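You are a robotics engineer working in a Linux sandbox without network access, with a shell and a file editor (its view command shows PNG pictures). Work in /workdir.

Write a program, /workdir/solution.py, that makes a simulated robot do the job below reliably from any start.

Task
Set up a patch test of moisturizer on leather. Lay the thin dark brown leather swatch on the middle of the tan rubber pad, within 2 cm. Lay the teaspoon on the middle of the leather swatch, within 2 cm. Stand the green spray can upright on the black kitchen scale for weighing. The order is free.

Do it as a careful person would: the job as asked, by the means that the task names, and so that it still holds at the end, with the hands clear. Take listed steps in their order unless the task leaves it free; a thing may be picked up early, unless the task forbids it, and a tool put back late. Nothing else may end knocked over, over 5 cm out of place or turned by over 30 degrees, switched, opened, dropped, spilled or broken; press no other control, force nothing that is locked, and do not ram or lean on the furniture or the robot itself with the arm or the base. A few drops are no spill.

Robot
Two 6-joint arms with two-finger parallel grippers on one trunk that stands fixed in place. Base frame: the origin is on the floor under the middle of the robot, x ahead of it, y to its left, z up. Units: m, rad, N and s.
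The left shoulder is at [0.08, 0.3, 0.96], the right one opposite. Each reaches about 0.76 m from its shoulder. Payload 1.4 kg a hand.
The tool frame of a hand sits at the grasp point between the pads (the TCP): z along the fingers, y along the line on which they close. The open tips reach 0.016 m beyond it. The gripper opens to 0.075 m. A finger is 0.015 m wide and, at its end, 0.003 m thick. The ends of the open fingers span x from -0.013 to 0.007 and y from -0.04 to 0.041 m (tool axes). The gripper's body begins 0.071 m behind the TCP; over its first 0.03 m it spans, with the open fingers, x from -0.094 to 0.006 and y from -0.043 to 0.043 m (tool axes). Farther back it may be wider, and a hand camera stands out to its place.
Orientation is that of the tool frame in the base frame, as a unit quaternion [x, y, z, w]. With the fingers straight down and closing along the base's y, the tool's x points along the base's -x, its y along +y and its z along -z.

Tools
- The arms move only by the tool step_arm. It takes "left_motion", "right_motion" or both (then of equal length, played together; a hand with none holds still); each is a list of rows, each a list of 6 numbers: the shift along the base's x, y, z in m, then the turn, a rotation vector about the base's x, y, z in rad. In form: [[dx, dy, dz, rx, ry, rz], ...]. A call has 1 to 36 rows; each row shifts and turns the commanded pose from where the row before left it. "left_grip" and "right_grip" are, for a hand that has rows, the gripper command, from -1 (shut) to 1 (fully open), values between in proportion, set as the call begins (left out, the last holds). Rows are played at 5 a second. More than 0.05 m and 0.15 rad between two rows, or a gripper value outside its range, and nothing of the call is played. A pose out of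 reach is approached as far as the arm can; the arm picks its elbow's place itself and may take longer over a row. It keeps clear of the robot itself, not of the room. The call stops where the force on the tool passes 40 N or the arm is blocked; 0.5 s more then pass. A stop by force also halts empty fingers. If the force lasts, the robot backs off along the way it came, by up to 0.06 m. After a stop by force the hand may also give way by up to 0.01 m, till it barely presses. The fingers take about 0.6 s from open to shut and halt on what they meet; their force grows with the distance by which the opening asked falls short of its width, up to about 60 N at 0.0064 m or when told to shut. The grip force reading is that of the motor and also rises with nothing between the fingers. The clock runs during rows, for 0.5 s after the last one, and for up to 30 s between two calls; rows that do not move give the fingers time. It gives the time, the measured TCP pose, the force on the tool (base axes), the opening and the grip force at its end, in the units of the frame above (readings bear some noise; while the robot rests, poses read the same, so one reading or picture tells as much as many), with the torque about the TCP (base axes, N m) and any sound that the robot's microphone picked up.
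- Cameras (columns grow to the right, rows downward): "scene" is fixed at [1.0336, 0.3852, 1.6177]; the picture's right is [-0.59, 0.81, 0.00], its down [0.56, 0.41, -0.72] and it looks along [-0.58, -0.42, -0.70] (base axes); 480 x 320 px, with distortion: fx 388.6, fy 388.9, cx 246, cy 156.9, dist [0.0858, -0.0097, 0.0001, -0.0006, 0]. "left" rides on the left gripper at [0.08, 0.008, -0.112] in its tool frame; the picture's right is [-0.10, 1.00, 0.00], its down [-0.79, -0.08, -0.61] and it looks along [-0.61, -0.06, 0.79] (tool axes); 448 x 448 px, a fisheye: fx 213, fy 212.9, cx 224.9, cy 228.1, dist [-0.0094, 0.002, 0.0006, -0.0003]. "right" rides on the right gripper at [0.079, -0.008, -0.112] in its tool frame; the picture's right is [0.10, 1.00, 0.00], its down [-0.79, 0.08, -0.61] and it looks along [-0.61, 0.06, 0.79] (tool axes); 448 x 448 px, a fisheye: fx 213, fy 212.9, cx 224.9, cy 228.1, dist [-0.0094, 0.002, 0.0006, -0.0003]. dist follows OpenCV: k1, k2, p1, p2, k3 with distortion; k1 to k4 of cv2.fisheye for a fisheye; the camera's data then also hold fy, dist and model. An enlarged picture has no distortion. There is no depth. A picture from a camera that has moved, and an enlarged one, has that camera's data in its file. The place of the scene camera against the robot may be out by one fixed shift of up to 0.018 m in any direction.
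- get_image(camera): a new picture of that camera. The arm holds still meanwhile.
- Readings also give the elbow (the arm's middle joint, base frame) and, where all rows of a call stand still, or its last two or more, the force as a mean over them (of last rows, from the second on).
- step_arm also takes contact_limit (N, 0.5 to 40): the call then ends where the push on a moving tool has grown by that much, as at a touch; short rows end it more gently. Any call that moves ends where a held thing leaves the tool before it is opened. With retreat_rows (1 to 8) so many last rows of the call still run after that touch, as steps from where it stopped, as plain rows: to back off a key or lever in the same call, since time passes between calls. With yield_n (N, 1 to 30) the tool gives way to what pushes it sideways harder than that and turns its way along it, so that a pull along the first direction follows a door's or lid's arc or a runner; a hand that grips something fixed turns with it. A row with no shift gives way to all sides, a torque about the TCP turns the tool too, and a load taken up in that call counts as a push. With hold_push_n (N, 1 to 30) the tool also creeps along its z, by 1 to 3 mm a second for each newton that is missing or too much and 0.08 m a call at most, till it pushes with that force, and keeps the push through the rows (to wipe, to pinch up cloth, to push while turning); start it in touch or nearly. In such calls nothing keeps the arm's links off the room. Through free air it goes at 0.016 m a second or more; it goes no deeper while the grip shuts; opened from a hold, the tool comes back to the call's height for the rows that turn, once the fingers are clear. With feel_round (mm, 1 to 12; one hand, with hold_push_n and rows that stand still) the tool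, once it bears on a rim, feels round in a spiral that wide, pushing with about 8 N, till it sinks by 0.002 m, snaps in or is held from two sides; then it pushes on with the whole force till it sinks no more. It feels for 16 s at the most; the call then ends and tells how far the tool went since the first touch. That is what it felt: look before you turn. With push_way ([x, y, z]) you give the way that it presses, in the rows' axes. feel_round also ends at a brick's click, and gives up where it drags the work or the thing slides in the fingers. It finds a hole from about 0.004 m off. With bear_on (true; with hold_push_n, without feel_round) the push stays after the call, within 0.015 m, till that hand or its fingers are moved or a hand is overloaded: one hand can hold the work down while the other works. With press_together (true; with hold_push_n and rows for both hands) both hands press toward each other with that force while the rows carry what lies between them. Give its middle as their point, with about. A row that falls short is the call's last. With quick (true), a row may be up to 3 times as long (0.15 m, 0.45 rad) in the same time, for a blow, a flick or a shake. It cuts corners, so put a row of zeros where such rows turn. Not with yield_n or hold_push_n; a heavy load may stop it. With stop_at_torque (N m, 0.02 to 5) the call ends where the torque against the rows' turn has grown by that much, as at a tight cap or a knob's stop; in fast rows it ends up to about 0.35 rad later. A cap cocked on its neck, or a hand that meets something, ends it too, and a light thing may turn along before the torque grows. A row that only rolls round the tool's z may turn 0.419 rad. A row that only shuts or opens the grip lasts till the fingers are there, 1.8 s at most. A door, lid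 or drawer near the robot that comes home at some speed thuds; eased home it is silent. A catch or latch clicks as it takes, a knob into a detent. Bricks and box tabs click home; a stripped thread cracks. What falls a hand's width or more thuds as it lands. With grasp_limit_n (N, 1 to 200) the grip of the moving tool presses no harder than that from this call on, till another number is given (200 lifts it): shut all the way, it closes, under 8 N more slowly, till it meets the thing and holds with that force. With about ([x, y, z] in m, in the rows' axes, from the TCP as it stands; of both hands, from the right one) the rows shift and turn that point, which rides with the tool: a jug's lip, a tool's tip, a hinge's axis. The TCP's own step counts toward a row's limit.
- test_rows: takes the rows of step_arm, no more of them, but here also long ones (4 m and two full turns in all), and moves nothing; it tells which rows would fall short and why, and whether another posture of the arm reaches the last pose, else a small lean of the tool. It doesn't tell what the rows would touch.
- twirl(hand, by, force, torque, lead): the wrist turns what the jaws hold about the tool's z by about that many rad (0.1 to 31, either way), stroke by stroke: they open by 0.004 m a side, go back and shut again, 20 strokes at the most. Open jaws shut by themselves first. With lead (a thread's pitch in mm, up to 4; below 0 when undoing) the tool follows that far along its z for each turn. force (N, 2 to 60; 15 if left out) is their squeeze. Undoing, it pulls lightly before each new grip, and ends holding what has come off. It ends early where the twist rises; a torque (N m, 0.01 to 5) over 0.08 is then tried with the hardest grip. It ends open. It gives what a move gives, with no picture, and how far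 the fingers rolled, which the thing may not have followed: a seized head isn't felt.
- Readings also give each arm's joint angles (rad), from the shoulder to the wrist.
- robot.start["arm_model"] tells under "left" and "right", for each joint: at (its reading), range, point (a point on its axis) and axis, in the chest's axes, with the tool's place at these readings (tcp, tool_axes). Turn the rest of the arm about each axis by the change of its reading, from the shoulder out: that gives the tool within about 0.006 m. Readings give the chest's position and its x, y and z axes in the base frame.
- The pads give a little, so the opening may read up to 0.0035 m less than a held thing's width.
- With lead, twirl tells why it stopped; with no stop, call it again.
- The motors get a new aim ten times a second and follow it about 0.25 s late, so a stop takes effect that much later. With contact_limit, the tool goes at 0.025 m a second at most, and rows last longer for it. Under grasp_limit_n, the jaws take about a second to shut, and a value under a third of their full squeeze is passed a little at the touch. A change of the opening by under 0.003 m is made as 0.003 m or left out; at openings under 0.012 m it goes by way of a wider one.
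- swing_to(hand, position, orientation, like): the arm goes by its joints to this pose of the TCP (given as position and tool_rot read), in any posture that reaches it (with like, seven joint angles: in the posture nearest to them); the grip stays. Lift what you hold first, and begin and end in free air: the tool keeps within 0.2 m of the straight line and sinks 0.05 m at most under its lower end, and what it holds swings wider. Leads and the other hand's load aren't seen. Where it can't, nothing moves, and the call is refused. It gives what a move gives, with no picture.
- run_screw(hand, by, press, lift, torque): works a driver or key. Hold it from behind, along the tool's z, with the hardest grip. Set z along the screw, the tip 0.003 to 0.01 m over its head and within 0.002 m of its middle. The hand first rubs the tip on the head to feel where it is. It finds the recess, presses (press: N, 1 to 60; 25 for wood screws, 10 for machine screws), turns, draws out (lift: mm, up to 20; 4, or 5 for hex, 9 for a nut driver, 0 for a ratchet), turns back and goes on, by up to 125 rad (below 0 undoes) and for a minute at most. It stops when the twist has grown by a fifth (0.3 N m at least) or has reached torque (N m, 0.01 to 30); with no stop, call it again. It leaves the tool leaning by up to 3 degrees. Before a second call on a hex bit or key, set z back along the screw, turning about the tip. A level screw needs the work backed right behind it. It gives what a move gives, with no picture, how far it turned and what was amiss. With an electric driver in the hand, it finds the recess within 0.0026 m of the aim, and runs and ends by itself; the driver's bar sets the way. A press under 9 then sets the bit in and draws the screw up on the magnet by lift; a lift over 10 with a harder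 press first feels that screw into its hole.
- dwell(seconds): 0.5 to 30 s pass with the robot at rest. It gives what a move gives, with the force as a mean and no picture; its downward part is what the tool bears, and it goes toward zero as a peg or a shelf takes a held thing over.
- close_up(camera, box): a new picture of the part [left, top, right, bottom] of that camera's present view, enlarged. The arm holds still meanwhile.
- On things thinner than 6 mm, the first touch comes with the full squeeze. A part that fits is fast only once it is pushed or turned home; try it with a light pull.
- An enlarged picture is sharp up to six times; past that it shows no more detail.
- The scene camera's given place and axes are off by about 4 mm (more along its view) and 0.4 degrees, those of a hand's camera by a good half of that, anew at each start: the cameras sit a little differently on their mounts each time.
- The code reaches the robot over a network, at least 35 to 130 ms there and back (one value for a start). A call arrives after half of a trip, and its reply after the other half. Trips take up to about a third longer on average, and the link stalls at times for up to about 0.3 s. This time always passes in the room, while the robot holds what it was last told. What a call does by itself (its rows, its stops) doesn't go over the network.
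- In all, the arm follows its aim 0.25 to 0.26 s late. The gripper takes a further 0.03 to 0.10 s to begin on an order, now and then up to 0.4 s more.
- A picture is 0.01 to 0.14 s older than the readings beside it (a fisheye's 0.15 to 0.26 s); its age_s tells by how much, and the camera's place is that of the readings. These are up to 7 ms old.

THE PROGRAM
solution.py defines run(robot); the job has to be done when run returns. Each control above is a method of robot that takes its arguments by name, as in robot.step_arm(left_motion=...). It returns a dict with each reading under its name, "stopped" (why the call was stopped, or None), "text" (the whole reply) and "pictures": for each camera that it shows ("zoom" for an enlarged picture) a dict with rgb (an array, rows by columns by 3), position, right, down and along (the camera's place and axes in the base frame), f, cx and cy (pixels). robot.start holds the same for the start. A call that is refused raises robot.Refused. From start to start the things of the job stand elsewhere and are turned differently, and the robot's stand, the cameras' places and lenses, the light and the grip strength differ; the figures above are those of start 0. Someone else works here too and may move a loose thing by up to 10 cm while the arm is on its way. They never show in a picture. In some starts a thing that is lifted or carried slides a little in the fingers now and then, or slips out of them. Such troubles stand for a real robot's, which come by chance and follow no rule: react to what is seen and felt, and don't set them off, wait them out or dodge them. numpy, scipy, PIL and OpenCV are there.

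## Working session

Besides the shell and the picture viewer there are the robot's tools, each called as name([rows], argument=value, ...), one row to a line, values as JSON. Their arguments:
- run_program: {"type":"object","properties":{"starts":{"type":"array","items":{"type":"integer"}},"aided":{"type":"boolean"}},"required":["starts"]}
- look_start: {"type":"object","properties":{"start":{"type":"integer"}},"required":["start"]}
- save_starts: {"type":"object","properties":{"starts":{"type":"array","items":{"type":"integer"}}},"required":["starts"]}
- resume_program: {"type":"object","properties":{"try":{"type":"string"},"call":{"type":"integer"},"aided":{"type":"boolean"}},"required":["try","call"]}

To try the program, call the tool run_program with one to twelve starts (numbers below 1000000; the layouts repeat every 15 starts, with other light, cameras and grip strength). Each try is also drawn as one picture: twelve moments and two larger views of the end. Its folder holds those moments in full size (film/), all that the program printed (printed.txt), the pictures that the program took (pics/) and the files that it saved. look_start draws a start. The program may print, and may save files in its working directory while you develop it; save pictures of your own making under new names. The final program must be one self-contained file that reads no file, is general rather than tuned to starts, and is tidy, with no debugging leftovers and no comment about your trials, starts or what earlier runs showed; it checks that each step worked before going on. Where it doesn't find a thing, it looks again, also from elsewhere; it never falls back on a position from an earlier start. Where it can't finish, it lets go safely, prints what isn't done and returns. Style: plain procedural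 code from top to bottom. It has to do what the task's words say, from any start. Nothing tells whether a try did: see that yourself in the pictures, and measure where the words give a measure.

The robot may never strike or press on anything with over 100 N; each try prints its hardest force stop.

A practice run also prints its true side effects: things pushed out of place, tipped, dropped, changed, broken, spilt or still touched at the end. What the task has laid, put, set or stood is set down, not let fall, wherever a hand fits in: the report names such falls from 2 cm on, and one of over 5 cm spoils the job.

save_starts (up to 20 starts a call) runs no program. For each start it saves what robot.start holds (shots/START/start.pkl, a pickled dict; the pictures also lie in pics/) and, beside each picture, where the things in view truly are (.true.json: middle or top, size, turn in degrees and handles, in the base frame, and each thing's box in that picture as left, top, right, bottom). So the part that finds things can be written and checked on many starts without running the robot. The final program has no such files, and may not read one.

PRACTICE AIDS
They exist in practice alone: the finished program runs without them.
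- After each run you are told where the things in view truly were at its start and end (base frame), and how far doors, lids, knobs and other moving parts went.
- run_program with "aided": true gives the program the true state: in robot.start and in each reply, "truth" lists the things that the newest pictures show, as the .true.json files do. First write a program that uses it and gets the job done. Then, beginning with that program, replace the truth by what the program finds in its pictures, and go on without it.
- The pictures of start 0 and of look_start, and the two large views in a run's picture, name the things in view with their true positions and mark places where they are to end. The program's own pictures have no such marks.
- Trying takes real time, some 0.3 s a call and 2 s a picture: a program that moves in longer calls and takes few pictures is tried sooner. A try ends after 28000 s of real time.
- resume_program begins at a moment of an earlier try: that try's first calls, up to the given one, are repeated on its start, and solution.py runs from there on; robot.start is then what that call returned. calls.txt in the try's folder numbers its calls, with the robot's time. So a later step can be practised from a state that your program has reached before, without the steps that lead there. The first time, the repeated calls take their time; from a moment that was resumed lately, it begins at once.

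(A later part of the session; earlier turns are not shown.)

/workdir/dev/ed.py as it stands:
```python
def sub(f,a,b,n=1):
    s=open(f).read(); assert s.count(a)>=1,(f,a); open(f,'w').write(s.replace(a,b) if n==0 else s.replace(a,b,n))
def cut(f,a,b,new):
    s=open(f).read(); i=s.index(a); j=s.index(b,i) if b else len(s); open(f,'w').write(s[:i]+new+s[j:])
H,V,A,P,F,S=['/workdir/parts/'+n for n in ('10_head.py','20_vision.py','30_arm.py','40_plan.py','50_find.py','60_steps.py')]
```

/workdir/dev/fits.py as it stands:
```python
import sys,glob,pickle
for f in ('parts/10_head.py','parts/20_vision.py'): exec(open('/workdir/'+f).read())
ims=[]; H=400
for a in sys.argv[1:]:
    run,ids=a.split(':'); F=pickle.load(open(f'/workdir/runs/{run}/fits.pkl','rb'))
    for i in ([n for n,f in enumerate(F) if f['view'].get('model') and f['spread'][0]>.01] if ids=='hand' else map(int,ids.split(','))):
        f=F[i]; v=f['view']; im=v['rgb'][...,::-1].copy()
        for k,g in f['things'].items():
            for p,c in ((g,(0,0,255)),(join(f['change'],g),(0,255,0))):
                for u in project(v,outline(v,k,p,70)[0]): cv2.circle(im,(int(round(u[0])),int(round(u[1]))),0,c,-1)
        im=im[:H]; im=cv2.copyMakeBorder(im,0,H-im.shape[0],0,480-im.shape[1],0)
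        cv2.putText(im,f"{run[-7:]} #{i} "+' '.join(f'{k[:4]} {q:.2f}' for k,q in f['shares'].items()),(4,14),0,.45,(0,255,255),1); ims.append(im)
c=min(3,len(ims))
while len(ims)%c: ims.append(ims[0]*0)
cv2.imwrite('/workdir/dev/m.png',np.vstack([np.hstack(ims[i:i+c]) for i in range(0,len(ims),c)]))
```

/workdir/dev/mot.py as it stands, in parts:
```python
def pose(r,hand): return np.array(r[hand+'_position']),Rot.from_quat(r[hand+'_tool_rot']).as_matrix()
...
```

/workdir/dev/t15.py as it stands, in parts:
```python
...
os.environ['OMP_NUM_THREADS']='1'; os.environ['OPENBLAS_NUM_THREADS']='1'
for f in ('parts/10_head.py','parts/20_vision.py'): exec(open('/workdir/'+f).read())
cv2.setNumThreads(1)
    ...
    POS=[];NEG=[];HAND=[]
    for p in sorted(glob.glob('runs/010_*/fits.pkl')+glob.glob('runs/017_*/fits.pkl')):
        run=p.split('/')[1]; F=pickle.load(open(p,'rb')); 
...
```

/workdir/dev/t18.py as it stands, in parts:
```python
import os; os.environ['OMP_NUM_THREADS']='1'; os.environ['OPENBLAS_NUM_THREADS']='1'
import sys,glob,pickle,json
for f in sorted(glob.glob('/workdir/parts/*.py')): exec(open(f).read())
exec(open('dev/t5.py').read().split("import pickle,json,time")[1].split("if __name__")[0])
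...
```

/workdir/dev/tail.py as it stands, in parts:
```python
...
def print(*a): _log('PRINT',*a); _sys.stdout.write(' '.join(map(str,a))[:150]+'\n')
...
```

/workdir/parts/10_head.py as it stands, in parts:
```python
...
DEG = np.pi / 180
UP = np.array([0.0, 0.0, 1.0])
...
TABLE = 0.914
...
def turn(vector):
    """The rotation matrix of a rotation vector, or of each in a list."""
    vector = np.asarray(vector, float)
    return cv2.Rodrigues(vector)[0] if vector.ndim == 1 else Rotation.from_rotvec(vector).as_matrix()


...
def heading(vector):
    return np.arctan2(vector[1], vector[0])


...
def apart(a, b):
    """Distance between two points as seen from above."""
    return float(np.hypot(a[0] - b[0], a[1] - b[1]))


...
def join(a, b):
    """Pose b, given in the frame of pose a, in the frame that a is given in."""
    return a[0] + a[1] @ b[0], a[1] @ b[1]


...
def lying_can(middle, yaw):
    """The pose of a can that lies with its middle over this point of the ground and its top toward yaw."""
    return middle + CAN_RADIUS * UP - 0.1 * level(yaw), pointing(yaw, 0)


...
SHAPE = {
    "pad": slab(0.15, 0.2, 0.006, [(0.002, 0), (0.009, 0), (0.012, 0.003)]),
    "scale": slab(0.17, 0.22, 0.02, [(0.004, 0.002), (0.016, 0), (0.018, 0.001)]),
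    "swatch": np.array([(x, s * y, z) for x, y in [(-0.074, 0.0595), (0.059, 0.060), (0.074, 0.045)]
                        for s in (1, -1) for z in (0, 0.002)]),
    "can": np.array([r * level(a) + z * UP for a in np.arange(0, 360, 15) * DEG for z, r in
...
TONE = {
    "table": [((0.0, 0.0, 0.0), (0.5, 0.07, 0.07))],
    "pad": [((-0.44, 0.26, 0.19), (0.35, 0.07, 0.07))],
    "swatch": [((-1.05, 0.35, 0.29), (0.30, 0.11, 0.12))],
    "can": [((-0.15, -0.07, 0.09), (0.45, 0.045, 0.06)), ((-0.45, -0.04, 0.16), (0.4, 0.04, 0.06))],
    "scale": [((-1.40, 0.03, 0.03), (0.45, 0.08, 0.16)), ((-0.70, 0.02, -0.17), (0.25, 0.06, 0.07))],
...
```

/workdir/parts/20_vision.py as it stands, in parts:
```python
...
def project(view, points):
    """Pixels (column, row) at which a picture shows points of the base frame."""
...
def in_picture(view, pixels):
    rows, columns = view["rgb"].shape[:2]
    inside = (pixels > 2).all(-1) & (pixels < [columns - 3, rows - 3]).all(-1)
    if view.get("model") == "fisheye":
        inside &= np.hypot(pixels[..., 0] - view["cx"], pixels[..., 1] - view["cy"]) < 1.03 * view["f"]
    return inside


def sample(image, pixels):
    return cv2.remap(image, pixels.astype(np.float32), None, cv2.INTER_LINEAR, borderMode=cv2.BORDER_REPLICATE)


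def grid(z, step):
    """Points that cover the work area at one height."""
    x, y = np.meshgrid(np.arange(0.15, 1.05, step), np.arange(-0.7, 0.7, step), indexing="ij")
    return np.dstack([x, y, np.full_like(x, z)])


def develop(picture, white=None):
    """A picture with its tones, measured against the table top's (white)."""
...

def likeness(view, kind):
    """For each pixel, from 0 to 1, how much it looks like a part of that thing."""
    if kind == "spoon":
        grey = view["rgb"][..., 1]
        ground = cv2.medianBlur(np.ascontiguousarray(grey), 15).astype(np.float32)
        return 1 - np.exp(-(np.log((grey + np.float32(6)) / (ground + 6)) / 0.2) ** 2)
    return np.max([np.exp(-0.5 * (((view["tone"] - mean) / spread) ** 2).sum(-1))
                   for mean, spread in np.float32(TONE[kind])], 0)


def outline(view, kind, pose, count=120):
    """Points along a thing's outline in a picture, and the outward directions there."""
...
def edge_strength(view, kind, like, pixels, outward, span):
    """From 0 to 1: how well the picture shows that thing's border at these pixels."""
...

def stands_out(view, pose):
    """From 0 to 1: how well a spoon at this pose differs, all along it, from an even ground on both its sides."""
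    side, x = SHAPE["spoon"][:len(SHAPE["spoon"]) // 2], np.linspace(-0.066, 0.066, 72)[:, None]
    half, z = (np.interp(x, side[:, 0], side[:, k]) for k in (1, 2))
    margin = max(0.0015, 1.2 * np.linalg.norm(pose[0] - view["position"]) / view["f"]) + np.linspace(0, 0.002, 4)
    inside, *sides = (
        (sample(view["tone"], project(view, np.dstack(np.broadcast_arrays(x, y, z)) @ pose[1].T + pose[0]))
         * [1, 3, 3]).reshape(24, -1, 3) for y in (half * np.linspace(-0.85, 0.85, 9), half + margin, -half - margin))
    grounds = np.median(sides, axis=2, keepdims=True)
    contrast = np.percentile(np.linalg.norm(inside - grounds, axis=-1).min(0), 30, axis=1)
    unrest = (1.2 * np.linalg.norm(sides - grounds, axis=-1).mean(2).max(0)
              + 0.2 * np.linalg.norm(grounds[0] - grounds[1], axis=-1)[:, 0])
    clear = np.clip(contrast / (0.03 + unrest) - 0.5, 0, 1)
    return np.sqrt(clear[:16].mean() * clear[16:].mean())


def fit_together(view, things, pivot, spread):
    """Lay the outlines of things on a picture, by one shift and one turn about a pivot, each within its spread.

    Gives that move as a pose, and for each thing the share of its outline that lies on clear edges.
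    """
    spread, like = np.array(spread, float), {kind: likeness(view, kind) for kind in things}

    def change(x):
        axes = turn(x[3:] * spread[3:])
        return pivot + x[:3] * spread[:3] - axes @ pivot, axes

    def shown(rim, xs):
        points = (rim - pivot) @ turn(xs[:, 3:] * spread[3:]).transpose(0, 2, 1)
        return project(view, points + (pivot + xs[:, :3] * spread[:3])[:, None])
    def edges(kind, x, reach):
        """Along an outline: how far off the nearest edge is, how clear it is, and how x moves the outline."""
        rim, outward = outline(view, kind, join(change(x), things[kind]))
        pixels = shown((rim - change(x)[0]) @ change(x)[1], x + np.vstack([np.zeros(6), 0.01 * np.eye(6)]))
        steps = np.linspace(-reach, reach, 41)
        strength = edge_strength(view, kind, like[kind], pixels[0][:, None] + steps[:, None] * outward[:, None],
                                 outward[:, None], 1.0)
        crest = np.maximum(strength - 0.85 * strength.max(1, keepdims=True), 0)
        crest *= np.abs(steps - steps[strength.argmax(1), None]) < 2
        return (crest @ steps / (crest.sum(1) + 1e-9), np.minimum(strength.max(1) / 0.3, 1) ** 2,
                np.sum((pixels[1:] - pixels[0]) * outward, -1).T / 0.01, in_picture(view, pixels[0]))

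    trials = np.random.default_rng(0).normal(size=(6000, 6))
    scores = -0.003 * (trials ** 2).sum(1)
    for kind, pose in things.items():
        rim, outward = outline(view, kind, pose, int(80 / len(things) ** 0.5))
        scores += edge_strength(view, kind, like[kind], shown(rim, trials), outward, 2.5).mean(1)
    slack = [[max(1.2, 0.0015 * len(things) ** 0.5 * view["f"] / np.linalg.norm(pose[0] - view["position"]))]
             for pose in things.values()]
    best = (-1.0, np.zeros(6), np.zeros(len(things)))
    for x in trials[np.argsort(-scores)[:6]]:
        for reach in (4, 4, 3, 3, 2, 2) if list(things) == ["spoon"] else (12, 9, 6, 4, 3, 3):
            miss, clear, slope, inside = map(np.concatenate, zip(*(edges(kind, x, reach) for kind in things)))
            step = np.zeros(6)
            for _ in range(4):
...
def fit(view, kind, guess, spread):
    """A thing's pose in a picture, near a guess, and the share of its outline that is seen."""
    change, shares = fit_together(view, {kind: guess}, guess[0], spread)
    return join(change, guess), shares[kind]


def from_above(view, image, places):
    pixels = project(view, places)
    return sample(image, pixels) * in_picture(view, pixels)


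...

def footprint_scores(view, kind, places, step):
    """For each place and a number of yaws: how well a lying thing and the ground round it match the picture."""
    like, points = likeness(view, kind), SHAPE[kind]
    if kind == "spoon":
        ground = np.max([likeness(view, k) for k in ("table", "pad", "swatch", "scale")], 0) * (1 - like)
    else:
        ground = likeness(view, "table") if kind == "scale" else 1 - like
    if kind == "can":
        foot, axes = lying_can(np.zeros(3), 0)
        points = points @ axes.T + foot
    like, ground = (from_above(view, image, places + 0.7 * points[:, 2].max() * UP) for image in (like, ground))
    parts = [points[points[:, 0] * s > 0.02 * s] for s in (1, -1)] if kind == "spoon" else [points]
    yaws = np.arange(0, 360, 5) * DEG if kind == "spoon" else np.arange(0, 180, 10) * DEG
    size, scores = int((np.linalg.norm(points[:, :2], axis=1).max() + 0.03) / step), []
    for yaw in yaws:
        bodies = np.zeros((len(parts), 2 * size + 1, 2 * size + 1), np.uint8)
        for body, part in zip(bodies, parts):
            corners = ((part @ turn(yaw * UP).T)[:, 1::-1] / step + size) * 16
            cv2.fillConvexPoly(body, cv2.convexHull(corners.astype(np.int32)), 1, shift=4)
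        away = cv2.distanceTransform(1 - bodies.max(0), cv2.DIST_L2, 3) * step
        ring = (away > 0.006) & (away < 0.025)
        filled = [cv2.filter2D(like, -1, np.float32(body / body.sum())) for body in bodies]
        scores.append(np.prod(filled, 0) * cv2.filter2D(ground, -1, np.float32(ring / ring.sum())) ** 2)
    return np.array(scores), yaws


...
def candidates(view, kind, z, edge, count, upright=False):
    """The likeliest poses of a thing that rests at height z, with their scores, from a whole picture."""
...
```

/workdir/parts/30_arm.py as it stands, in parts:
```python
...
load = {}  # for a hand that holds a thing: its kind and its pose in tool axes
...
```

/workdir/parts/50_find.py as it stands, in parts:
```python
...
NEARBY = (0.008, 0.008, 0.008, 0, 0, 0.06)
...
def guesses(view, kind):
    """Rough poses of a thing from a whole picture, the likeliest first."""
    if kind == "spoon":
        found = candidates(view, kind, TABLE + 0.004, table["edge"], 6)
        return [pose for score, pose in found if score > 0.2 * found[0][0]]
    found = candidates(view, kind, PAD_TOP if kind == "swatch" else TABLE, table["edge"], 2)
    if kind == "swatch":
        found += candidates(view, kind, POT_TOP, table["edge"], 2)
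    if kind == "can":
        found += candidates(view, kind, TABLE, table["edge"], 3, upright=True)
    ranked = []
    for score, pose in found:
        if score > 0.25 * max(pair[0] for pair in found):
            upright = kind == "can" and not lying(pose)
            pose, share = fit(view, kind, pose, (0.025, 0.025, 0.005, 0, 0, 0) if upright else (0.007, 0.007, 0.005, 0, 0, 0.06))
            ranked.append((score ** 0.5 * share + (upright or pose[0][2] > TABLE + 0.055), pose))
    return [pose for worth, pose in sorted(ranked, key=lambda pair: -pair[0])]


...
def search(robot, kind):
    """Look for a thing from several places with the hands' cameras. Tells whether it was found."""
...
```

View /workdir/dev/m.png

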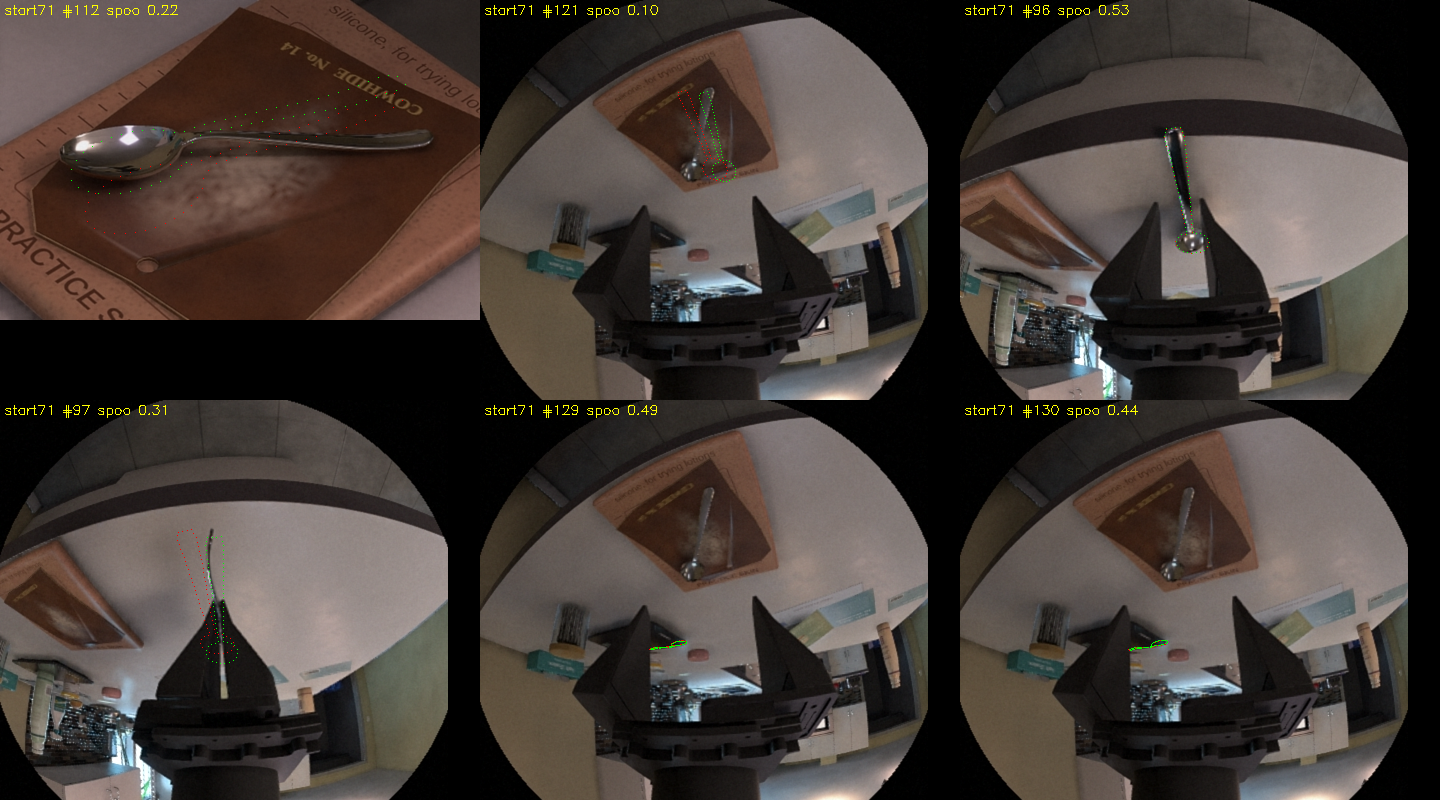

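```bash
cd /workdir && cat > dev/pinch.py <<'EOF'
import sys,glob,re
for d in sorted(sum([glob.glob(f'/workdir/runs/{r}_*') for r in sys.argv[1:]],[])):
    L=open(d+'/log.txt').read().split('\n')
    for i,l in enumerate(L):
        if 'take_spoon>grip' in l:
            prev=[];j=i-1
            while j>0 and 'take_spoon>lower' not in L[j]:
                if L[j].startswith('c'): prev.append(L[j])
                j-=1
            g=lambda s,k:[int(x) for x in re.search(k+r'=\[([-\d ]+)\]',s).group(1).split()]
            if not prev: continue
            cor=[g(s,'d')[1] for s in prev[::-1]]
            t=[x for x in L[i+1:i+8] if 'TRUE spoon' in x]
            slip=any('slipped' in x for x in L[i+1:i+14])
            print(d[-11:],'cor',cor[1:],'Fy',re.search(r'F=\[(.*?)\]',prev[0]).group(1),'jump',[a-b for a,b in zip(g(l,'p'),g(prev[0],'p'))],re.search(r'gap=\S+',l).group(0),'tilt',t[0].split(']')[1].split()[1] if t else '?','SLIP' if slip else '')
EOF
python3 dev/pinch.py 018 021
```

```text
018_start13 cor [2, 2, 2, 2] Fy -3.2, -2.4, 2.1 jump [0, 3, 0] gap=0.0056/23.3 tilt 1 
018_start16 cor [1, 2, 1, 1] Fy -3.1, -1.3, 1.1 jump [0, 2, 0] gap=0.0055/28.1 tilt 0 
018_start55 cor [2, 1, 2, 2] Fy 0.9, -1.5, 3.8 jump [1, 5, 1] gap=0.0052/23.9 tilt 8 
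018_start56 cor [1, 1, 1, 1] Fy -3.3, -0.6, 0.7 jump [2, 1, 0] gap=0.0057/28.7 tilt 0 
018_start57 cor [-2, -2, -2, -2] Fy 0.7, 3.7, 2.3 jump [1, -6, 0] gap=0.0053/23.7 tilt 18 
018_start58 cor [] Fy -0.8, -1.0, 3.7 jump [-1, 1, 0] gap=0.0056/25.0 tilt 0 
018_start59 cor [2, 2, 2, 2] Fy 0.3, -2.3, 5.7 jump [0, 4, -1] gap=0.0056/29.7 tilt 3 
018_start60 cor [] Fy -0.5, 0.6, 3.4 jump [4, -1, -1] gap=0.0053/25.0 tilt 14 
018_start61 cor [3, 3, 2, 2] Fy -5.2, -2.5, 2.6 jump [1, 6, 0] gap=0.0056/25.9 tilt 1 SLIP
018_start61 cor [3, 3, 3, 1] Fy -5.3, -2.1, 2.6 jump [0, 3, 0] gap=0.0056/27.1 tilt 2 SLIP
018_start62 cor [] Fy -3.1, 1.4, 2.2 jump [1, 0, 0] gap=0.0053/24.1 tilt 14 
018_start63 cor [] Fy -1.7, -0.8, 0.4 jump [-1, -1, 0] gap=0.0053/27.7 tilt 3 
/018_start8 cor [] Fy -5.4, 0.1, 0.0 jump [1, 1, -1] gap=0.0058/22.4 tilt 3 
021_start64 cor [1, 1] Fy -5.1, -0.6, 0.2 jump [0, -2, -1] gap=0.0057/28.1 tilt 17 
021_start65 cor [1, 1, 1] Fy -0.8, -0.5, 3.4 jump [1, 0, -1] gap=0.0056/23.9 tilt 8 
021_start66 cor [] Fy -2.5, -0.3, 3.6 jump [-2, -2, 1] gap=0.0055/24.8 tilt 8 
021_start67 cor [] Fy -1.5, 0.3, 1.8 jump [0, 1, -1] gap=0.0056/25.5 tilt 2 
021_start68 cor [2, 2, 2, 2] Fy -3.3, -1.0, 1.8 jump [0, 2, 1] gap=0.0051/26.3 tilt 15 
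021_start69 cor [2, 2, 2, 2] Fy -4.6, -4.5, 2.7 jump [3, 4, 0] gap=0.0056/23.6 tilt 1 
021_start70 cor [] Fy -1.8, -0.9, 3.3 jump [-2, 1, 0] gap=0.0056/25.7 tilt 5 
021_start71 cor [3, 3, 3, 3] Fy 1.3, -1.7, 1.9 jump [0, 7, 0] gap=0.0058/24.6 tilt 7 SLIP
021_start71 cor [4, 4, 4, 4] Fy -1.0, -2.7, 2.7 jump [1, 12, -1] gap=0.0022/24.8 tilt 87 
021_start72 cor [1, 1] Fy -5.6, -1.3, -0.1 jump [1, 0, 0] gap=0.0053/22.3 tilt 11 
021_start73 cor [] Fy -3.0, 0.0, 4.7 jump [-1, -1, 1] gap=0.0053/23.7 tilt 16 SLIP
021_start73 cor [2, 2, 2, 2] Fy -5.0, -2.7, 2.9 jump [2, 5, 0] gap=0.0053/23.2 tilt 14 SLIP
021_start73 cor [1, 1, 1, 1] Fy -4.2, -2.1, 2.1 jump [2, 0, -1] gap=0.0047/25.5 tilt 18 
021_start74 cor [] Fy -2.3, 1.1, 2.5 jump [1, -1, 0] gap=0.0055/27.2 tilt 2 
021_start75 cor [4, 4, 4, 2] Fy -6.6, -2.8, -0.5 jump [3, 5, 0] gap=0.0053/24.2 tilt 11 SLIP
021_start75 cor [-2, -2, -2, -2] Fy -4.6, 3.4, -1.7 jump [-1, -7, 0] gap=0.0053/26.1 tilt 19 
```

```bash
cd /workdir && cat > dev/spset.py <<'EOF'
import os; os.environ['OMP_NUM_THREADS']='1'; os.environ['OPENBLAS_NUM_THREADS']='1'
import sys,glob,pickle,re
for f in sorted(glob.glob('/workdir/parts/*.py')): exec(open(f).read())
out=[]
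for d in sorted(sum([glob.glob(f'/workdir/runs/{r}_*') for r in sys.argv[1:]],[])):
    if not os.path.exists(d+'/fits.pkl'): continue
    F=pickle.load(open(d+'/fits.pkl','rb')); T=None; last=None; n=0
    for l in open(d+'/log.txt'):
        m=re.match(r'\s+TRUE spoon \[(.*?)\] (\S+) (\S+)',l)
        if m: T=(np.array(eval(m.group(1))),float(m.group(2)),float(m.group(3)))
        m=re.match(r'\s+fit#(\d+) (\w+) (\S+) spoon=',l)
        if m and 'measure' in m.group(3) and T is not None:
            f=F[int(m.group(1))]
            if 'things' not in f: continue
            p=join(f['change'],f['things']['spoon']); near=apart(p[0],T[0])<0.04
            key=(near,tuple(np.round(p[0]/0.02)),m.group(2))
            if key in [o['key'] for o in out if o['run']==d]: continue
            out.append(dict(run=d,i=int(m.group(1)),cam=m.group(2),view=f['view'],pose=p,T=T,near=near,key=key))
pickle.dump(out,open('dev/spset.pkl','wb'))
for cam in('zoom','hand'):
  for near in (True,False):
    S=[]
    for o in out:
        if o['cam']==cam and o['near']==near:
            v=develop(o['view'],o['view']['white']); o['s']=fit(v,'spoon',o['pose'],(.003,.003,.002,0,0,.02))[1]; S.append((round(o['s'],2),'S' if o['T'][0][2]>.93 else 't',o['run'][14:].replace('_start','.'),o['i']))
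    S.sort(reverse=not near); print(cam,near,len(S),np.percentile([s[0] for s in S],[10,50,90]) if S else '',S[:12])
EOF
python3 dev/spset.py 016 017 018 019 021
```

```text
zoom True 104 [0.42  0.875 0.977] [(0.01, 'S', '021.71', 320), (0.04, 't', '021.75', 84), (0.05, 'S', '021.71', 114), (0.15, 't', '017.11', 73), (0.18, 't', '021.65', 53), (0.22, 'S', '021.71', 112), (0.32, 't', '018.62', 5), (0.33, 't', '016.11', 7), (0.33, 't', '017.11', 7), (0.37, 't', '018.62', 44), (0.39, 't', '017.11', 72), (0.49, 'S', '017.11', 95)]
zoom False 88 [0.    0.085 0.326] [(0.59, 't', '018.13', 82), (0.46, 't', '018.13', 12), (0.39, 't', '018.13', 79), (0.39, 'S', '021.71', 398), (0.37, 't', '018.62', 93), (0.37, 'S', '021.71', 234), (0.36, 't', '018.62', 102), (0.35, 't', '018.62', 79), (0.34, 't', '018.62', 78), (0.32, 't', '018.62', 107), (0.32, 't', '018.13', 13), (0.31, 'S', '021.71', 233)]
hand True 4 [0.106 0.345 0.612] [(0.1, 'S', '021.71', 121), (0.12, 'S', '021.71', 134), (0.57, 't', '018.62', 124), (0.63, 't', '018.62', 11)]
hand False 109 [0.01  0.14  0.406] [(0.6, 'S', '021.71', 217), (0.57, 'S', '021.71', 216), (0.52, 'S', '021.71', 247), (0.49, 'S', '021.71', 129), (0.47, 'S', '021.71', 246), (0.46, 't', '018.62', 17), (0.46, 'S', '021.71', 309), (0.46, 'S', '021.71', 220), (0.45, 'S', '021.71', 130), (0.45, 'S', '021.71', 128), (0.43, 'S', '021.71', 154), (0.4, 'S', '021.71', 185)]
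```

```bash
cd /workdir && python3 dev/fits.py 018_start13:82,12 021_start71:398,234,217 018_start62:5,44 016_start11:7 017_start11:95
```

```text
(no output)
```

View /workdir/dev/m.png

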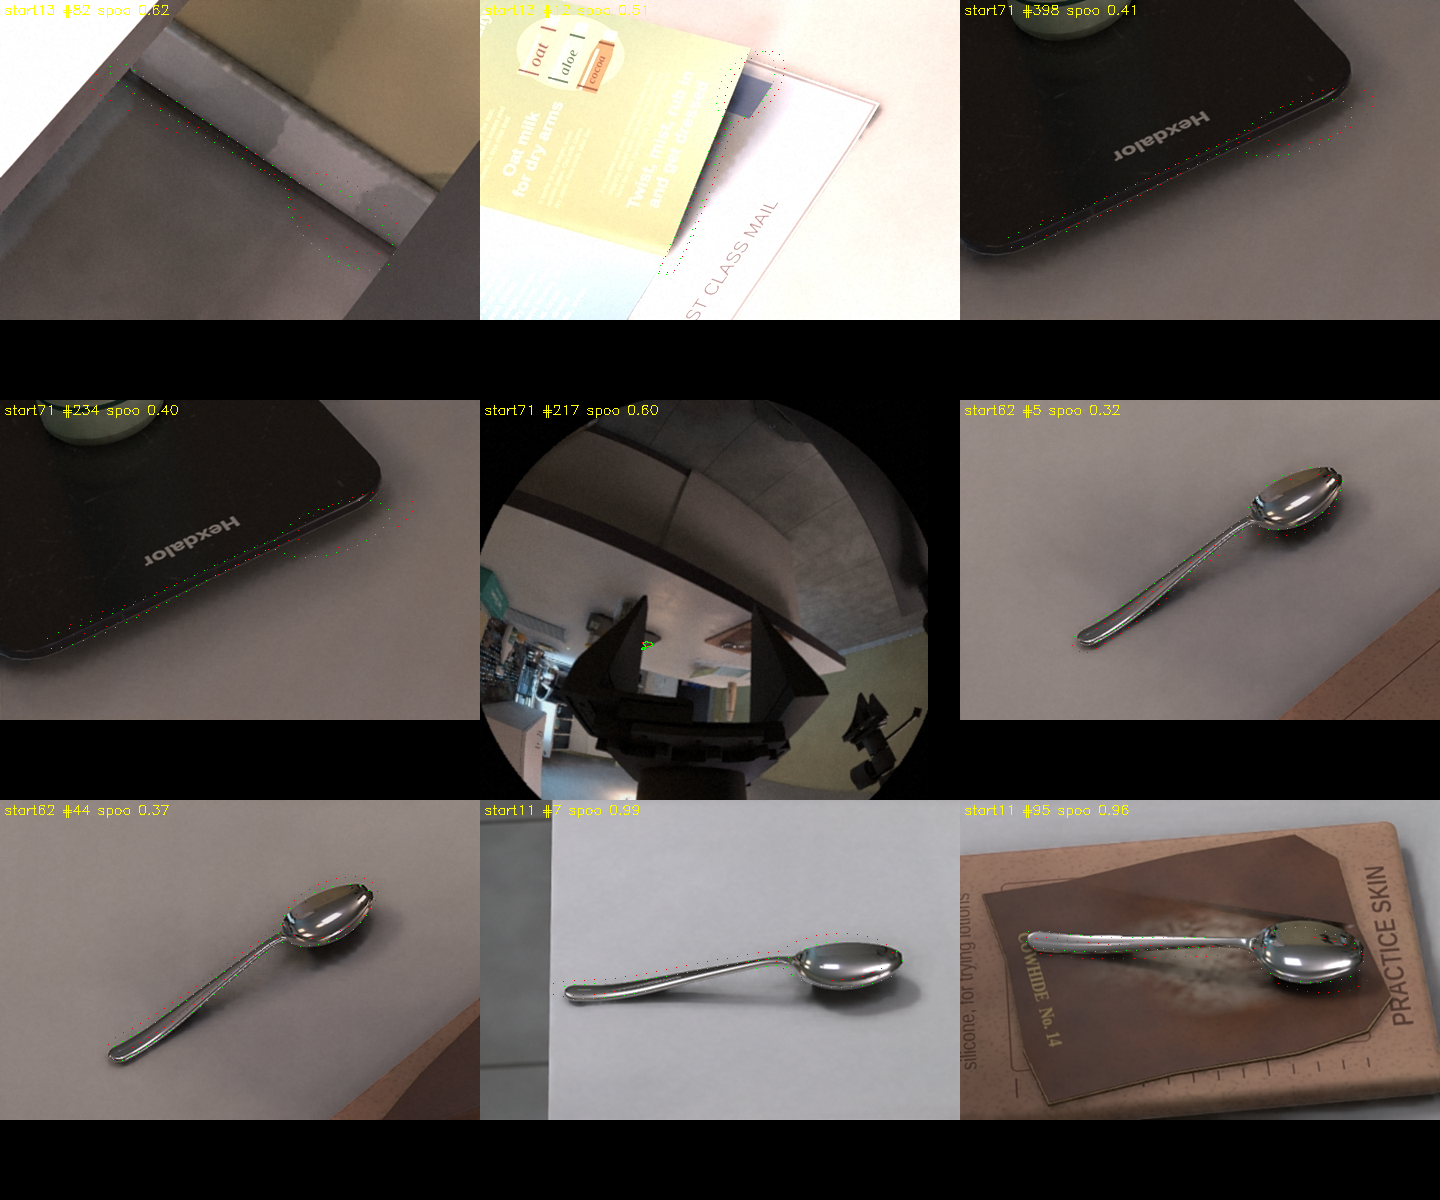

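```bash
cd /workdir && python3 - <<'EOF'
exec(open('dev/ed.py').read())
sub(V if 'def likeness' in open(V).read() else H,'''    if kind == "spoon":
        grey = view["rgb"][..., 1]
        ground = cv2.medianBlur(np.ascontiguousarray(grey), 15).astype(np.float32)
        return 1 - np.exp(-(np.log((grey + np.float32(6)) / (ground + 6)) / 0.2) ** 2)
''','')
sub(V,'like = np.array(spread, float), {kind: likeness(view, kind) for kind in things}','like = np.array(spread, float), {kind: likeness(view, kind) for kind in things if kind in TONE}')
sub(V,'edge_strength(view, kind, like[kind], pixels[0]','edge_strength(view, kind, like.get(kind), pixels[0]')
sub(V,'edge_strength(view, kind, like[kind], shown','edge_strength(view, kind, like.get(kind), shown')
cut(V,'def footprint_scores','    parts = [points[points','''def odd_one_out(view, places, step):
    """For each place, from 0 to 1: how much the picture differs there from the ground round it."""
    fine = cv2.resize(places, None, fx=2, fy=2)
    pixels = project(view, fine)
    light = np.log(sample(view["rgb"], pixels) + np.float32(6))
    ground = np.log(cv2.medianBlur(sample(view["rgb"], pixels), int(0.036 / step) * 2 + 1) + np.float32(6))
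    change = (light - ground) @ np.float32([[0, 1.5, 0], [1, -1.5, 1.5], [0, 0, -1.5]])
    odd = (1 - np.exp(-(change ** 2).sum(-1) / 0.2 ** 2)) * in_picture(view, pixels)
    return cv2.resize(odd, places.shape[1::-1], interpolation=cv2.INTER_AREA)


def footprint_scores(view, kind, places, step):
    """For each place and a number of yaws: how well a lying thing and the ground round it match the picture."""
    points = SHAPE[kind]
    if kind == "can":
        foot, axes = lying_can(np.zeros(3), 0)
        points = points @ axes.T + foot
    places = places + 0.7 * points[:, 2].max() * UP
    if kind == "spoon":
        like = odd_one_out(view, places, step)
        known = np.max([likeness(view, k) for k in ("table", "pad", "swatch", "scale")], 0)
        ground = from_above(view, 0.3 + 0.7 * known, places) * (1 - like)
    else:
        like = from_above(view, likeness(view, kind), places)
        ground = from_above(view, likeness(view, "table") if kind == "scale" else 1 - likeness(view, kind), places)
''')
EOF
cat > dev/t24.py <<'EOF'
exec(open('dev/spset.py').read().split("out=[]")[0]); cv2.setNumThreads(1)
from multiprocessing import Pool
import time
S=[o for o in pickle.load(open('dev/spset.pkl','rb')) if o['cam']=='zoom' and o['near']]
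def one(o):
    v=develop(o['view'],o['view']['white']); t0=time.time()
    C=candidates(v,'spoon',TABLE+0.008,0.2,4); t=time.time()-t0
    r=[k for k,(s,p) in enumerate(C) if apart(p[0],o['pose'][0])<0.025 and abs(np.angle(np.exp(1j*(heading(p[1][:,0])-o['T'][1]*DEG))))<0.2]
    return (r[0] if r else -1),round(C[0][0],3),o['run'][14:],o['i'],round(t,1),'S' if o['T'][0][2]>.93 else 't'
with Pool() as P: R=P.map(one,S)
print(len(R),[r for r in R if r[0]!=0]); print(np.percentile([r[1] for r in R],[0,10,50]),R[0])
EOF
time python3 dev/t24.py
```

```text
104 [(-1, 0.28, '017_start11', 72, 1.7, 't'), (1, 0.32, '017_start12', 65, 1.6, 'S'), (-1, 0.12, '017_start18', 65, 1.6, 'S'), (-1, 0.176, '017_start4', 65, 1.6, 'S'), (-1, 0.096, '017_start8', 253, 1.6, 'S'), (1, 0.292, '017_start9', 107, 1.6, 'S'), (-1, 0.181, '018_start57', 66, 1.6, 'S'), (-1, 0.171, '021_start64', 67, 1.6, 'S'), (-1, 0.389, '021_start65', 53, 1.6, 't'), (1, 0.206, '021_start69', 64, 1.5, 'S'), (-1, 0.118, '021_start71', 114, 1.6, 'S'), (-1, 0.094, '021_start71', 320, 1.6, 'S'), (-1, 0.229, '021_start75', 84, 1.6, 't')]
[0.07   0.1186 0.444 ] (0, 0.553, '016_start1', 5, 1.7, 't')
real	1m25.428s
user	2m43.957s
sys	0m3.333s
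```

```bash
cd /workdir && cat > dev/t25.py <<'EOF'
exec(open('dev/spset.py').read().split("out=[]")[0])
S={(o['run'][14:],o['i']):o for o in pickle.load(open('dev/spset.pkl','rb'))}
ims=[]
for k in [('017_start18',65),('017_start4',65),('017_start8',253),('018_start57',66),('021_start64',67),('021_start69',64)]:
    o=S[k]; v=develop(o['view'],o['view']['white']); pl=grid(TABLE+.017,.0025); i,j=((o['pose'][0][:2]-[.15,-.7])/.0025).astype(int)
    L=odd_one_out(v,pl,.0025)[i-40:i+40,j-40:j+40]; im=sample(v['rgb'],project(v,cv2.resize(pl[i-40:i+40,j-40:j+40],None,fx=3,fy=3)))[...,::-1].copy()
    for n,(s,p) in enumerate(candidates(v,'spoon',TABLE+0.008,0.2,2)):
        q=(SHAPE['spoon']@p[1].T+p[0]-pl[i-40,j-40])[:,1::-1]/.0025*3
        cv2.polylines(im,[q.astype(np.int32)],True,[(0,255,0),(255,0,0)][n])
    ims.append(np.vstack([im,cv2.cvtColor(cv2.resize(np.uint8(L*255),None,fx=3,fy=3),cv2.COLOR_GRAY2BGR)]))
cv2.imwrite('dev/m.png',np.hstack(ims))
EOF
python3 dev/t25.py
```

```text
(no output)
```

View /workdir/dev/m.png

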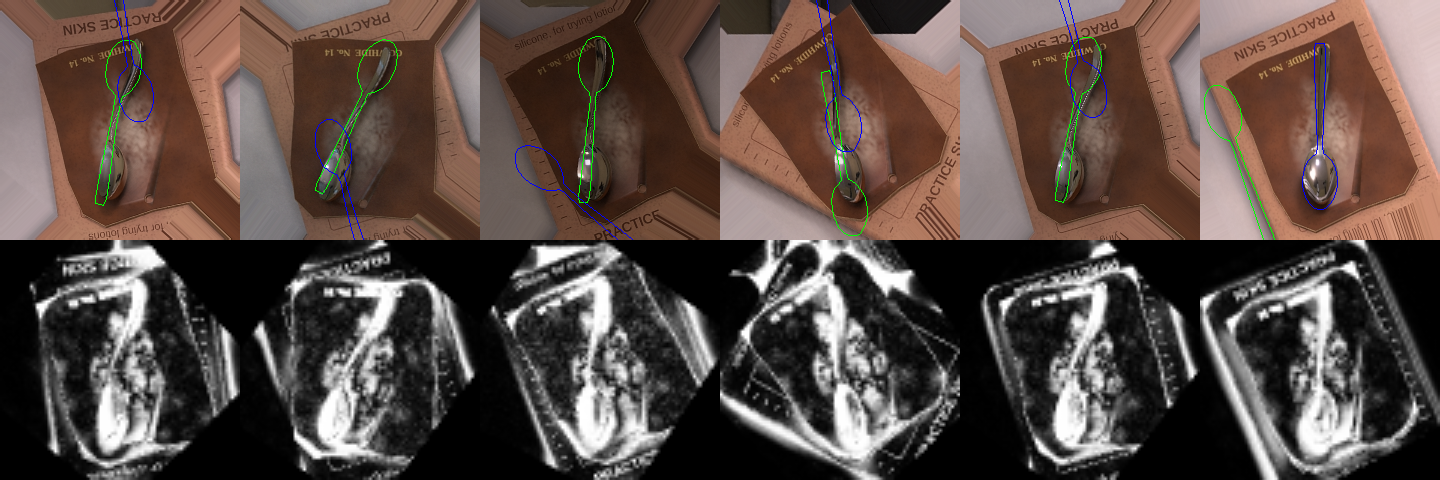

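```bash
cd /workdir && cat > dev/t26.py <<'EOF'
exec(open('dev/spset.py').read().split("out=[]")[0]); cv2.setNumThreads(1)
from multiprocessing import Pool
S=[o for o in pickle.load(open('dev/spset.pkl','rb')) if o['cam']=='zoom']
def one(o):
    v=develop(o['view'],o['view']['white']); out=[]
    for s,p in candidates(v,'spoon',TABLE+0.008,0.2,2):
        for g in (p,(p[0],turn(np.pi*UP)@p[1])):
            q,sh=fit(v,'spoon',g,NEARBY)
            ray=(o['T'][0]-v['position']); ray/=np.linalg.norm(ray)
            true=o['near'] and np.linalg.norm(np.cross(q[0]-o['pose'][0],ray))<0.012 and abs(np.angle(np.exp(1j*(heading(q[1][:,0])-o['T'][1]*DEG))))<0.12
            out.append((q,sh,true))
    return out
with Pool() as P: R=P.map(one,S)
pickle.dump(R,open('dev/spfits.pkl','wb'))
print([(o['run'][14:],o['i']) for o,r in zip(S,R) if o['near'] and not any(x[2] for x in r)])
EOF
time python3 dev/t26.py
```

```text
[('018_start57', 66), ('021_start65', 53), ('021_start71', 114), ('021_start71', 320), ('021_start75', 84)]
real	3m20.309s
user	6m26.496s
sys	0m9.915s
```

```bash
cd /workdir && cat > dev/t27.py <<'EOF'
exec(open('dev/spset.py').read().split("out=[]")[0]); cv2.setNumThreads(1)
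import inspect
S=[o for o in pickle.load(open('dev/spset.pkl','rb')) if o['cam']=='zoom']; R=pickle.load(open('dev/spfits.pkl','rb'))
src=open('parts/20_vision.py').read(); src=src[src.index('def stands_out'):src.index('def fit_together')]
for p in (30,50,70): exec(src.replace('stands_out','so%d'%p).replace('30, axis','%d, axis'%p))
def parts(v,pose,t=0.3,r=0.0012):
    rim,outward=outline(v,'spoon',pose); r=max(1.2,r*v['f']/np.linalg.norm(pose[0]-v['position']))
    near=project(v,rim)[:,None]+np.linspace(-r,r,9)[:,None]*outward[:,None]
    clear=np.minimum(edge_strength(v,'spoon',None,near,outward[:,None],1.0).max(1)/t,1)**2
    return np.array([c.mean() for c in np.split(clear,(19,38,49,60,71,82,101))])
D=[]
for o,r in zip(S,R):
    v=develop(o['view'],o['view']['white'])
    for q,sh,true in r+([] if o['near'] else [(o['pose'],0,False)]):
        if not true and o['near'] and apart(q[0],o['pose'][0])<0.03 and abs(np.angle(np.exp(1j*(heading(q[1][:,0])-o['T'][1]*DEG))))<0.3: continue
        P=parts(v,q); P4=parts(v,q,0.45); g=lambda P:np.prod(P)**(1/8)
        D.append(dict(true=true,id=(o['run'][14:].replace('_start','.'),o['i']),now=sh,gm=g(P),gm4=g(P4),mn=P.min(),so30=so30(v,q),so50=so50(v,q),so70=so70(v,q)))
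pickle.dump(D,open('dev/spD.pkl','wb'))
for name in ['now','gm','gm4','mn','so30','so50','so70','gm*so30','gm*so50','gm*so70','gm4*so70','mn*so70','gm*so50**.5']:
    t={}; f=[]
    for d in D:
        s=eval(name,{},d)
        if d['true']: t[d['id']]=max(t.get(d['id'],0),s)
        else: f.append(s)
    print(f'{name:12s} true',np.round(sorted(t.values())[:7],2),round(np.median(list(t.values())),2),'false',np.round(sorted(f)[::-1][:7],2),len(f))
EOF
python3 dev/t27.py
```

```text
now          true [0.29 0.37 0.37 0.37 0.39 0.43 0.46] 0.89 false [0.92 0.69 0.64 0.63 0.62 0.6  0.59] 754
gm           true [0.92 0.95 0.95 0.96 0.96 0.97 0.97] 1.0 false [1. 1. 1. 1. 1. 1. 1.] 754
gm4          true [0.84 0.87 0.9  0.9  0.9  0.91 0.91] 0.99 false [0.97 0.97 0.96 0.96 0.96 0.95 0.95] 754
mn           true [0.68 0.69 0.69 0.77 0.81 0.85 0.85] 1.0 false [1. 1. 1. 1. 1. 1. 1.] 754
so30         true [0.29 0.37 0.38 0.38 0.4  0.47 0.48] 0.89 false [0.92 0.72 0.7  0.69 0.68 0.68 0.67] 754
so50         true [0.41 0.48 0.56 0.61 0.61 0.63 0.64] 0.97 false [0.93 0.89 0.89 0.88 0.87 0.87 0.86] 754
so70         true [0.54 0.6  0.75 0.78 0.79 0.79 0.8 ] 1.0 false [0.98 0.98 0.97 0.97 0.95 0.94 0.94] 754
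gm*so30      true [0.29 0.37 0.37 0.37 0.39 0.44 0.47] 0.89 false [0.73 0.63 0.62 0.61 0.58 0.58 0.58] 754
gm*so50      true [0.41 0.48 0.55 0.59 0.59 0.6  0.6 ] 0.96 false [0.76 0.75 0.75 0.74 0.74 0.72 0.71] 754
gm*so70      true [0.53 0.6  0.74 0.77 0.77 0.78 0.8 ] 0.99 false [0.9  0.89 0.87 0.86 0.86 0.86 0.83] 754
gm4*so70     true [0.52 0.59 0.65 0.72 0.75 0.75 0.76] 0.98 false [0.84 0.82 0.74 0.74 0.72 0.72 0.71] 754
mn*so70      true [0.52 0.58 0.59 0.6  0.64 0.68 0.68] 0.98 false [0.9  0.84 0.8  0.79 0.78 0.77 0.76] 754
gm*so50**.5  true [0.64 0.69 0.73 0.75 0.75 0.75 0.75] 0.98 false [0.84 0.83 0.83 0.83 0.83 0.82 0.82] 754
```

```bash
cd /workdir && cat > dev/t27.py <<'EOF'
exec(open('dev/spset.py').read().split("out=[]")[0]); cv2.setNumThreads(1)
S=[o for o in pickle.load(open('dev/spset.pkl','rb')) if o['cam']=='zoom']; R=pickle.load(open('dev/spfits.pkl','rb'))
src=open('parts/20_vision.py').read(); src=src[src.index('def stands_out'):src.index('def fit_together')]
for p in (30,50,70): exec(src.replace('stands_out','so%d'%p).replace('30, axis','%d, axis'%p))
def prof(v,pose,w):
    rim,outward=outline(v,'spoon',pose); mm=max(1.0,0.001*v['f']/np.linalg.norm(pose[0]-v['position']))
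    px=project(v,rim)[:,None]+(np.arange(-1.5,6.1,0.5)*mm)[:,None]*outward[:,None]
    t=sample(v['tone'],px)*np.float32(w); t=(t+np.roll(t,1,0)+np.roll(t,-1,0))/3
    st=np.linalg.norm(t[:,2:]-t[:,:-2],axis=-1)   # centres -1..5.5
    return st[:,:5].max(1),st[:,8:].max(1)
D=[]
sp=lambda c:np.array([x.mean() for x in np.split(c,(19,38,49,60,71,82,101))]); g=lambda P:np.prod(P)**(1/8)
for o,r in zip(S,R):
    v=develop(o['view'],o['view']['white'])
    for q,sh,true in r+([] if o['near'] else [(o['pose'],0,False)]):
        da=abs(np.angle(np.exp(1j*(heading(q[1][:,0])-o['T'][1]*DEG))))
        if not true and o['near'] and apart(q[0],o['pose'][0])<0.03 and da<0.3: continue
        d=dict(true=true,on=o['near'] and apart(q[0],o['pose'][0])<0.06,id=(o['run'][14:].replace('_start','.'),o['i']),now=sh,so30=so30(v,q),so50=so50(v,q),so70=so70(v,q))
        for n,w in (('L',[1,0,0]),('C',[1,2,2])):
            e,b=prof(v,q,w)
            d[n+'a']=g(sp(np.minimum(e/0.15,1)**2)); d[n+'r']=g(sp(np.clip(e/(b+0.03)-0.6,0,1))); d[n+'s']=g(sp(np.clip(e/(b+0.02)-0.8,0,1)));d[n+'q']=g(sp(np.clip(e/(b+0.02)-0.5,0,1)))
        D.append(d)
pickle.dump(D,open('dev/spD.pkl','wb'))
for name in ['now','La','Lr','Ls','Lq','Ca','Cr','Cs','Cq','Lr*so70','Cr*so70','Cq*so70','Cq*so50']:
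    t={}; f=[]; on=[]
    for d in D:
        s=eval(name,{},d)
        if d['true']: t[d['id']]=max(t.get(d['id'],0),s)
        elif d['on']: on.append((d['id'],s))
        else: f.append(s)
    print(f'{name:8s} true',np.round(sorted(t.values())[:6],2),round(np.median(list(t.values())),2),'false',np.round(sorted(f)[::-1][:5],2),len(f),'on',np.round(sorted([s for i,s in on])[::-1][:4],2),sum(s>t.get(i,9) for i,s in on))
EOF
python3 dev/t27.py
```

```text
now      true [0.29 0.37 0.37 0.37 0.39 0.43] 0.89 false [0.69 0.64 0.63 0.6  0.59] 586 on [0.92 0.62 0.48 0.46] 1
La       true [0.46 0.6  0.67 0.71 0.72 0.73] 0.95 false [0.91 0.77 0.73 0.72 0.65] 586 on [0.84 0.81 0.76 0.75] 1
Lr       true [0.46 0.6  0.67 0.68 0.7  0.7 ] 0.93 false [0.83 0.67 0.66 0.64 0.61] 586 on [0.81 0.66 0.62 0.56] 0
Ls       true [0.44 0.58 0.64 0.66 0.66 0.66] 0.92 false [0.8  0.66 0.65 0.64 0.59] 586 on [0.79 0.64 0.6  0.54] 0
Lq       true [0.62 0.69 0.71 0.71 0.74 0.74] 0.96 false [0.87 0.78 0.75 0.74 0.69] 586 on [0.87 0.73 0.72 0.65] 0
Ca       true [0.66 0.74 0.75 0.79 0.79 0.81] 0.98 false [0.93 0.9  0.86 0.81 0.76] 586 on [0.92 0.9  0.87 0.86] 1
Cr       true [0.59 0.69 0.71 0.71 0.72 0.73] 0.96 false [0.83 0.71 0.67 0.66 0.64] 586 on [0.82 0.69 0.67 0.63] 0
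Cs       true [0.56 0.67 0.67 0.67 0.68 0.69] 0.95 false [0.8  0.68 0.65 0.64 0.62] 586 on [0.79 0.66 0.65 0.58] 0
Cq       true [0.69 0.72 0.74 0.74 0.76 0.8 ] 0.98 false [0.87 0.81 0.75 0.75 0.71] 586 on [0.87 0.76 0.75 0.71] 0
Lr*so70  true [0.41 0.53 0.57 0.59 0.59 0.59] 0.91 false [0.55 0.5  0.48 0.48 0.48] 586 on [0.77 0.47 0.44 0.42] 0
Cr*so70  true [0.53 0.53 0.59 0.6  0.6  0.6 ] 0.95 false [0.59 0.5  0.5  0.49 0.48] 586 on [0.77 0.48 0.47 0.44] 0
Cq*so70  true [0.54 0.6  0.61 0.63 0.63 0.63] 0.96 false [0.65 0.63 0.61 0.6  0.6 ] 586 on [0.83 0.56 0.52 0.5 ] 0
Cq*so50  true [0.41 0.47 0.47 0.47 0.48 0.55] 0.93 false [0.57 0.52 0.51 0.51 0.51] 586 on [0.81 0.43 0.42 0.39] 0
```

```bash
cd /workdir && python3 - <<'EOF'
import pickle,numpy as np
D=pickle.load(open('dev/spD.pkl','rb'))
for name in ['Cs','Cs*so70']:
    print([(d['id'],round(eval(name,{},d),2),d['on']) for d in sorted([d for d in D if not d['true']],key=lambda d:-eval(name,{},d))[:8]])
    t={}
    for d in D:
        if d['true']: t[d['id']]=max(t.get(d['id'],0),eval(name,{},d))
    print([(k,round(v,2)) for k,v in sorted(t.items(),key=lambda kv:kv[1])[:12]])
EOF
```

```text
[(('018.62', 87), np.float32(0.8), False), (('021.65', 53), np.float32(0.79), True), (('017.17', 65), np.float32(0.68), False), (('018.57', 66), np.float32(0.66), True), (('018.57', 66), np.float32(0.65), True), (('021.75', 64), np.float32(0.65), False), (('021.67', 84), np.float32(0.64), False), (('021.73', 57), np.float32(0.62), False)]
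[(('017.15', 68), np.float32(0.56)), (('017.11', 72), np.float32(0.67)), (('018.60', 80), np.float32(0.67)), (('017.19', 76), np.float32(0.67)), (('017.11', 73), np.float32(0.68)), (('017.4', 65), np.float32(0.69)), (('017.11', 95), np.float32(0.7)), (('018.62', 143), np.float32(0.75)), (('018.61', 179), np.float32(0.77)), (('018.61', 180), np.float32(0.77)), (('017.14', 85), np.float32(0.78)), (('017.18', 65), np.float32(0.81))]
[(('021.65', 53), np.float64(0.75), True), (('017.17', 65), np.float64(0.57), False), (('018.13', 13), np.float64(0.48), False), (('021.67', 84), np.float64(0.48), False), (('021.75', 64), np.float64(0.48), False), (('021.71', 234), np.float64(0.47), False), (('018.62', 87), np.float64(0.46), False), (('021.64', 68), np.float64(0.45), False)]
[(('017.15', 68), np.float64(0.5)), (('018.62', 5), np.float64(0.53)), (('017.11', 72), np.float64(0.56)), (('017.11', 73), np.float64(0.57)), (('017.14', 85), np.float64(0.59)), (('017.11', 95), np.float64(0.59)), (('018.62', 44), np.float64(0.6)), (('017.18', 65), np.float64(0.65)), (('017.19', 76), np.float64(0.67)), (('018.60', 80), np.float64(0.67)), (('018.62', 143), np.float64(0.68)), (('017.4', 65), np.float64(0.68))]
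```

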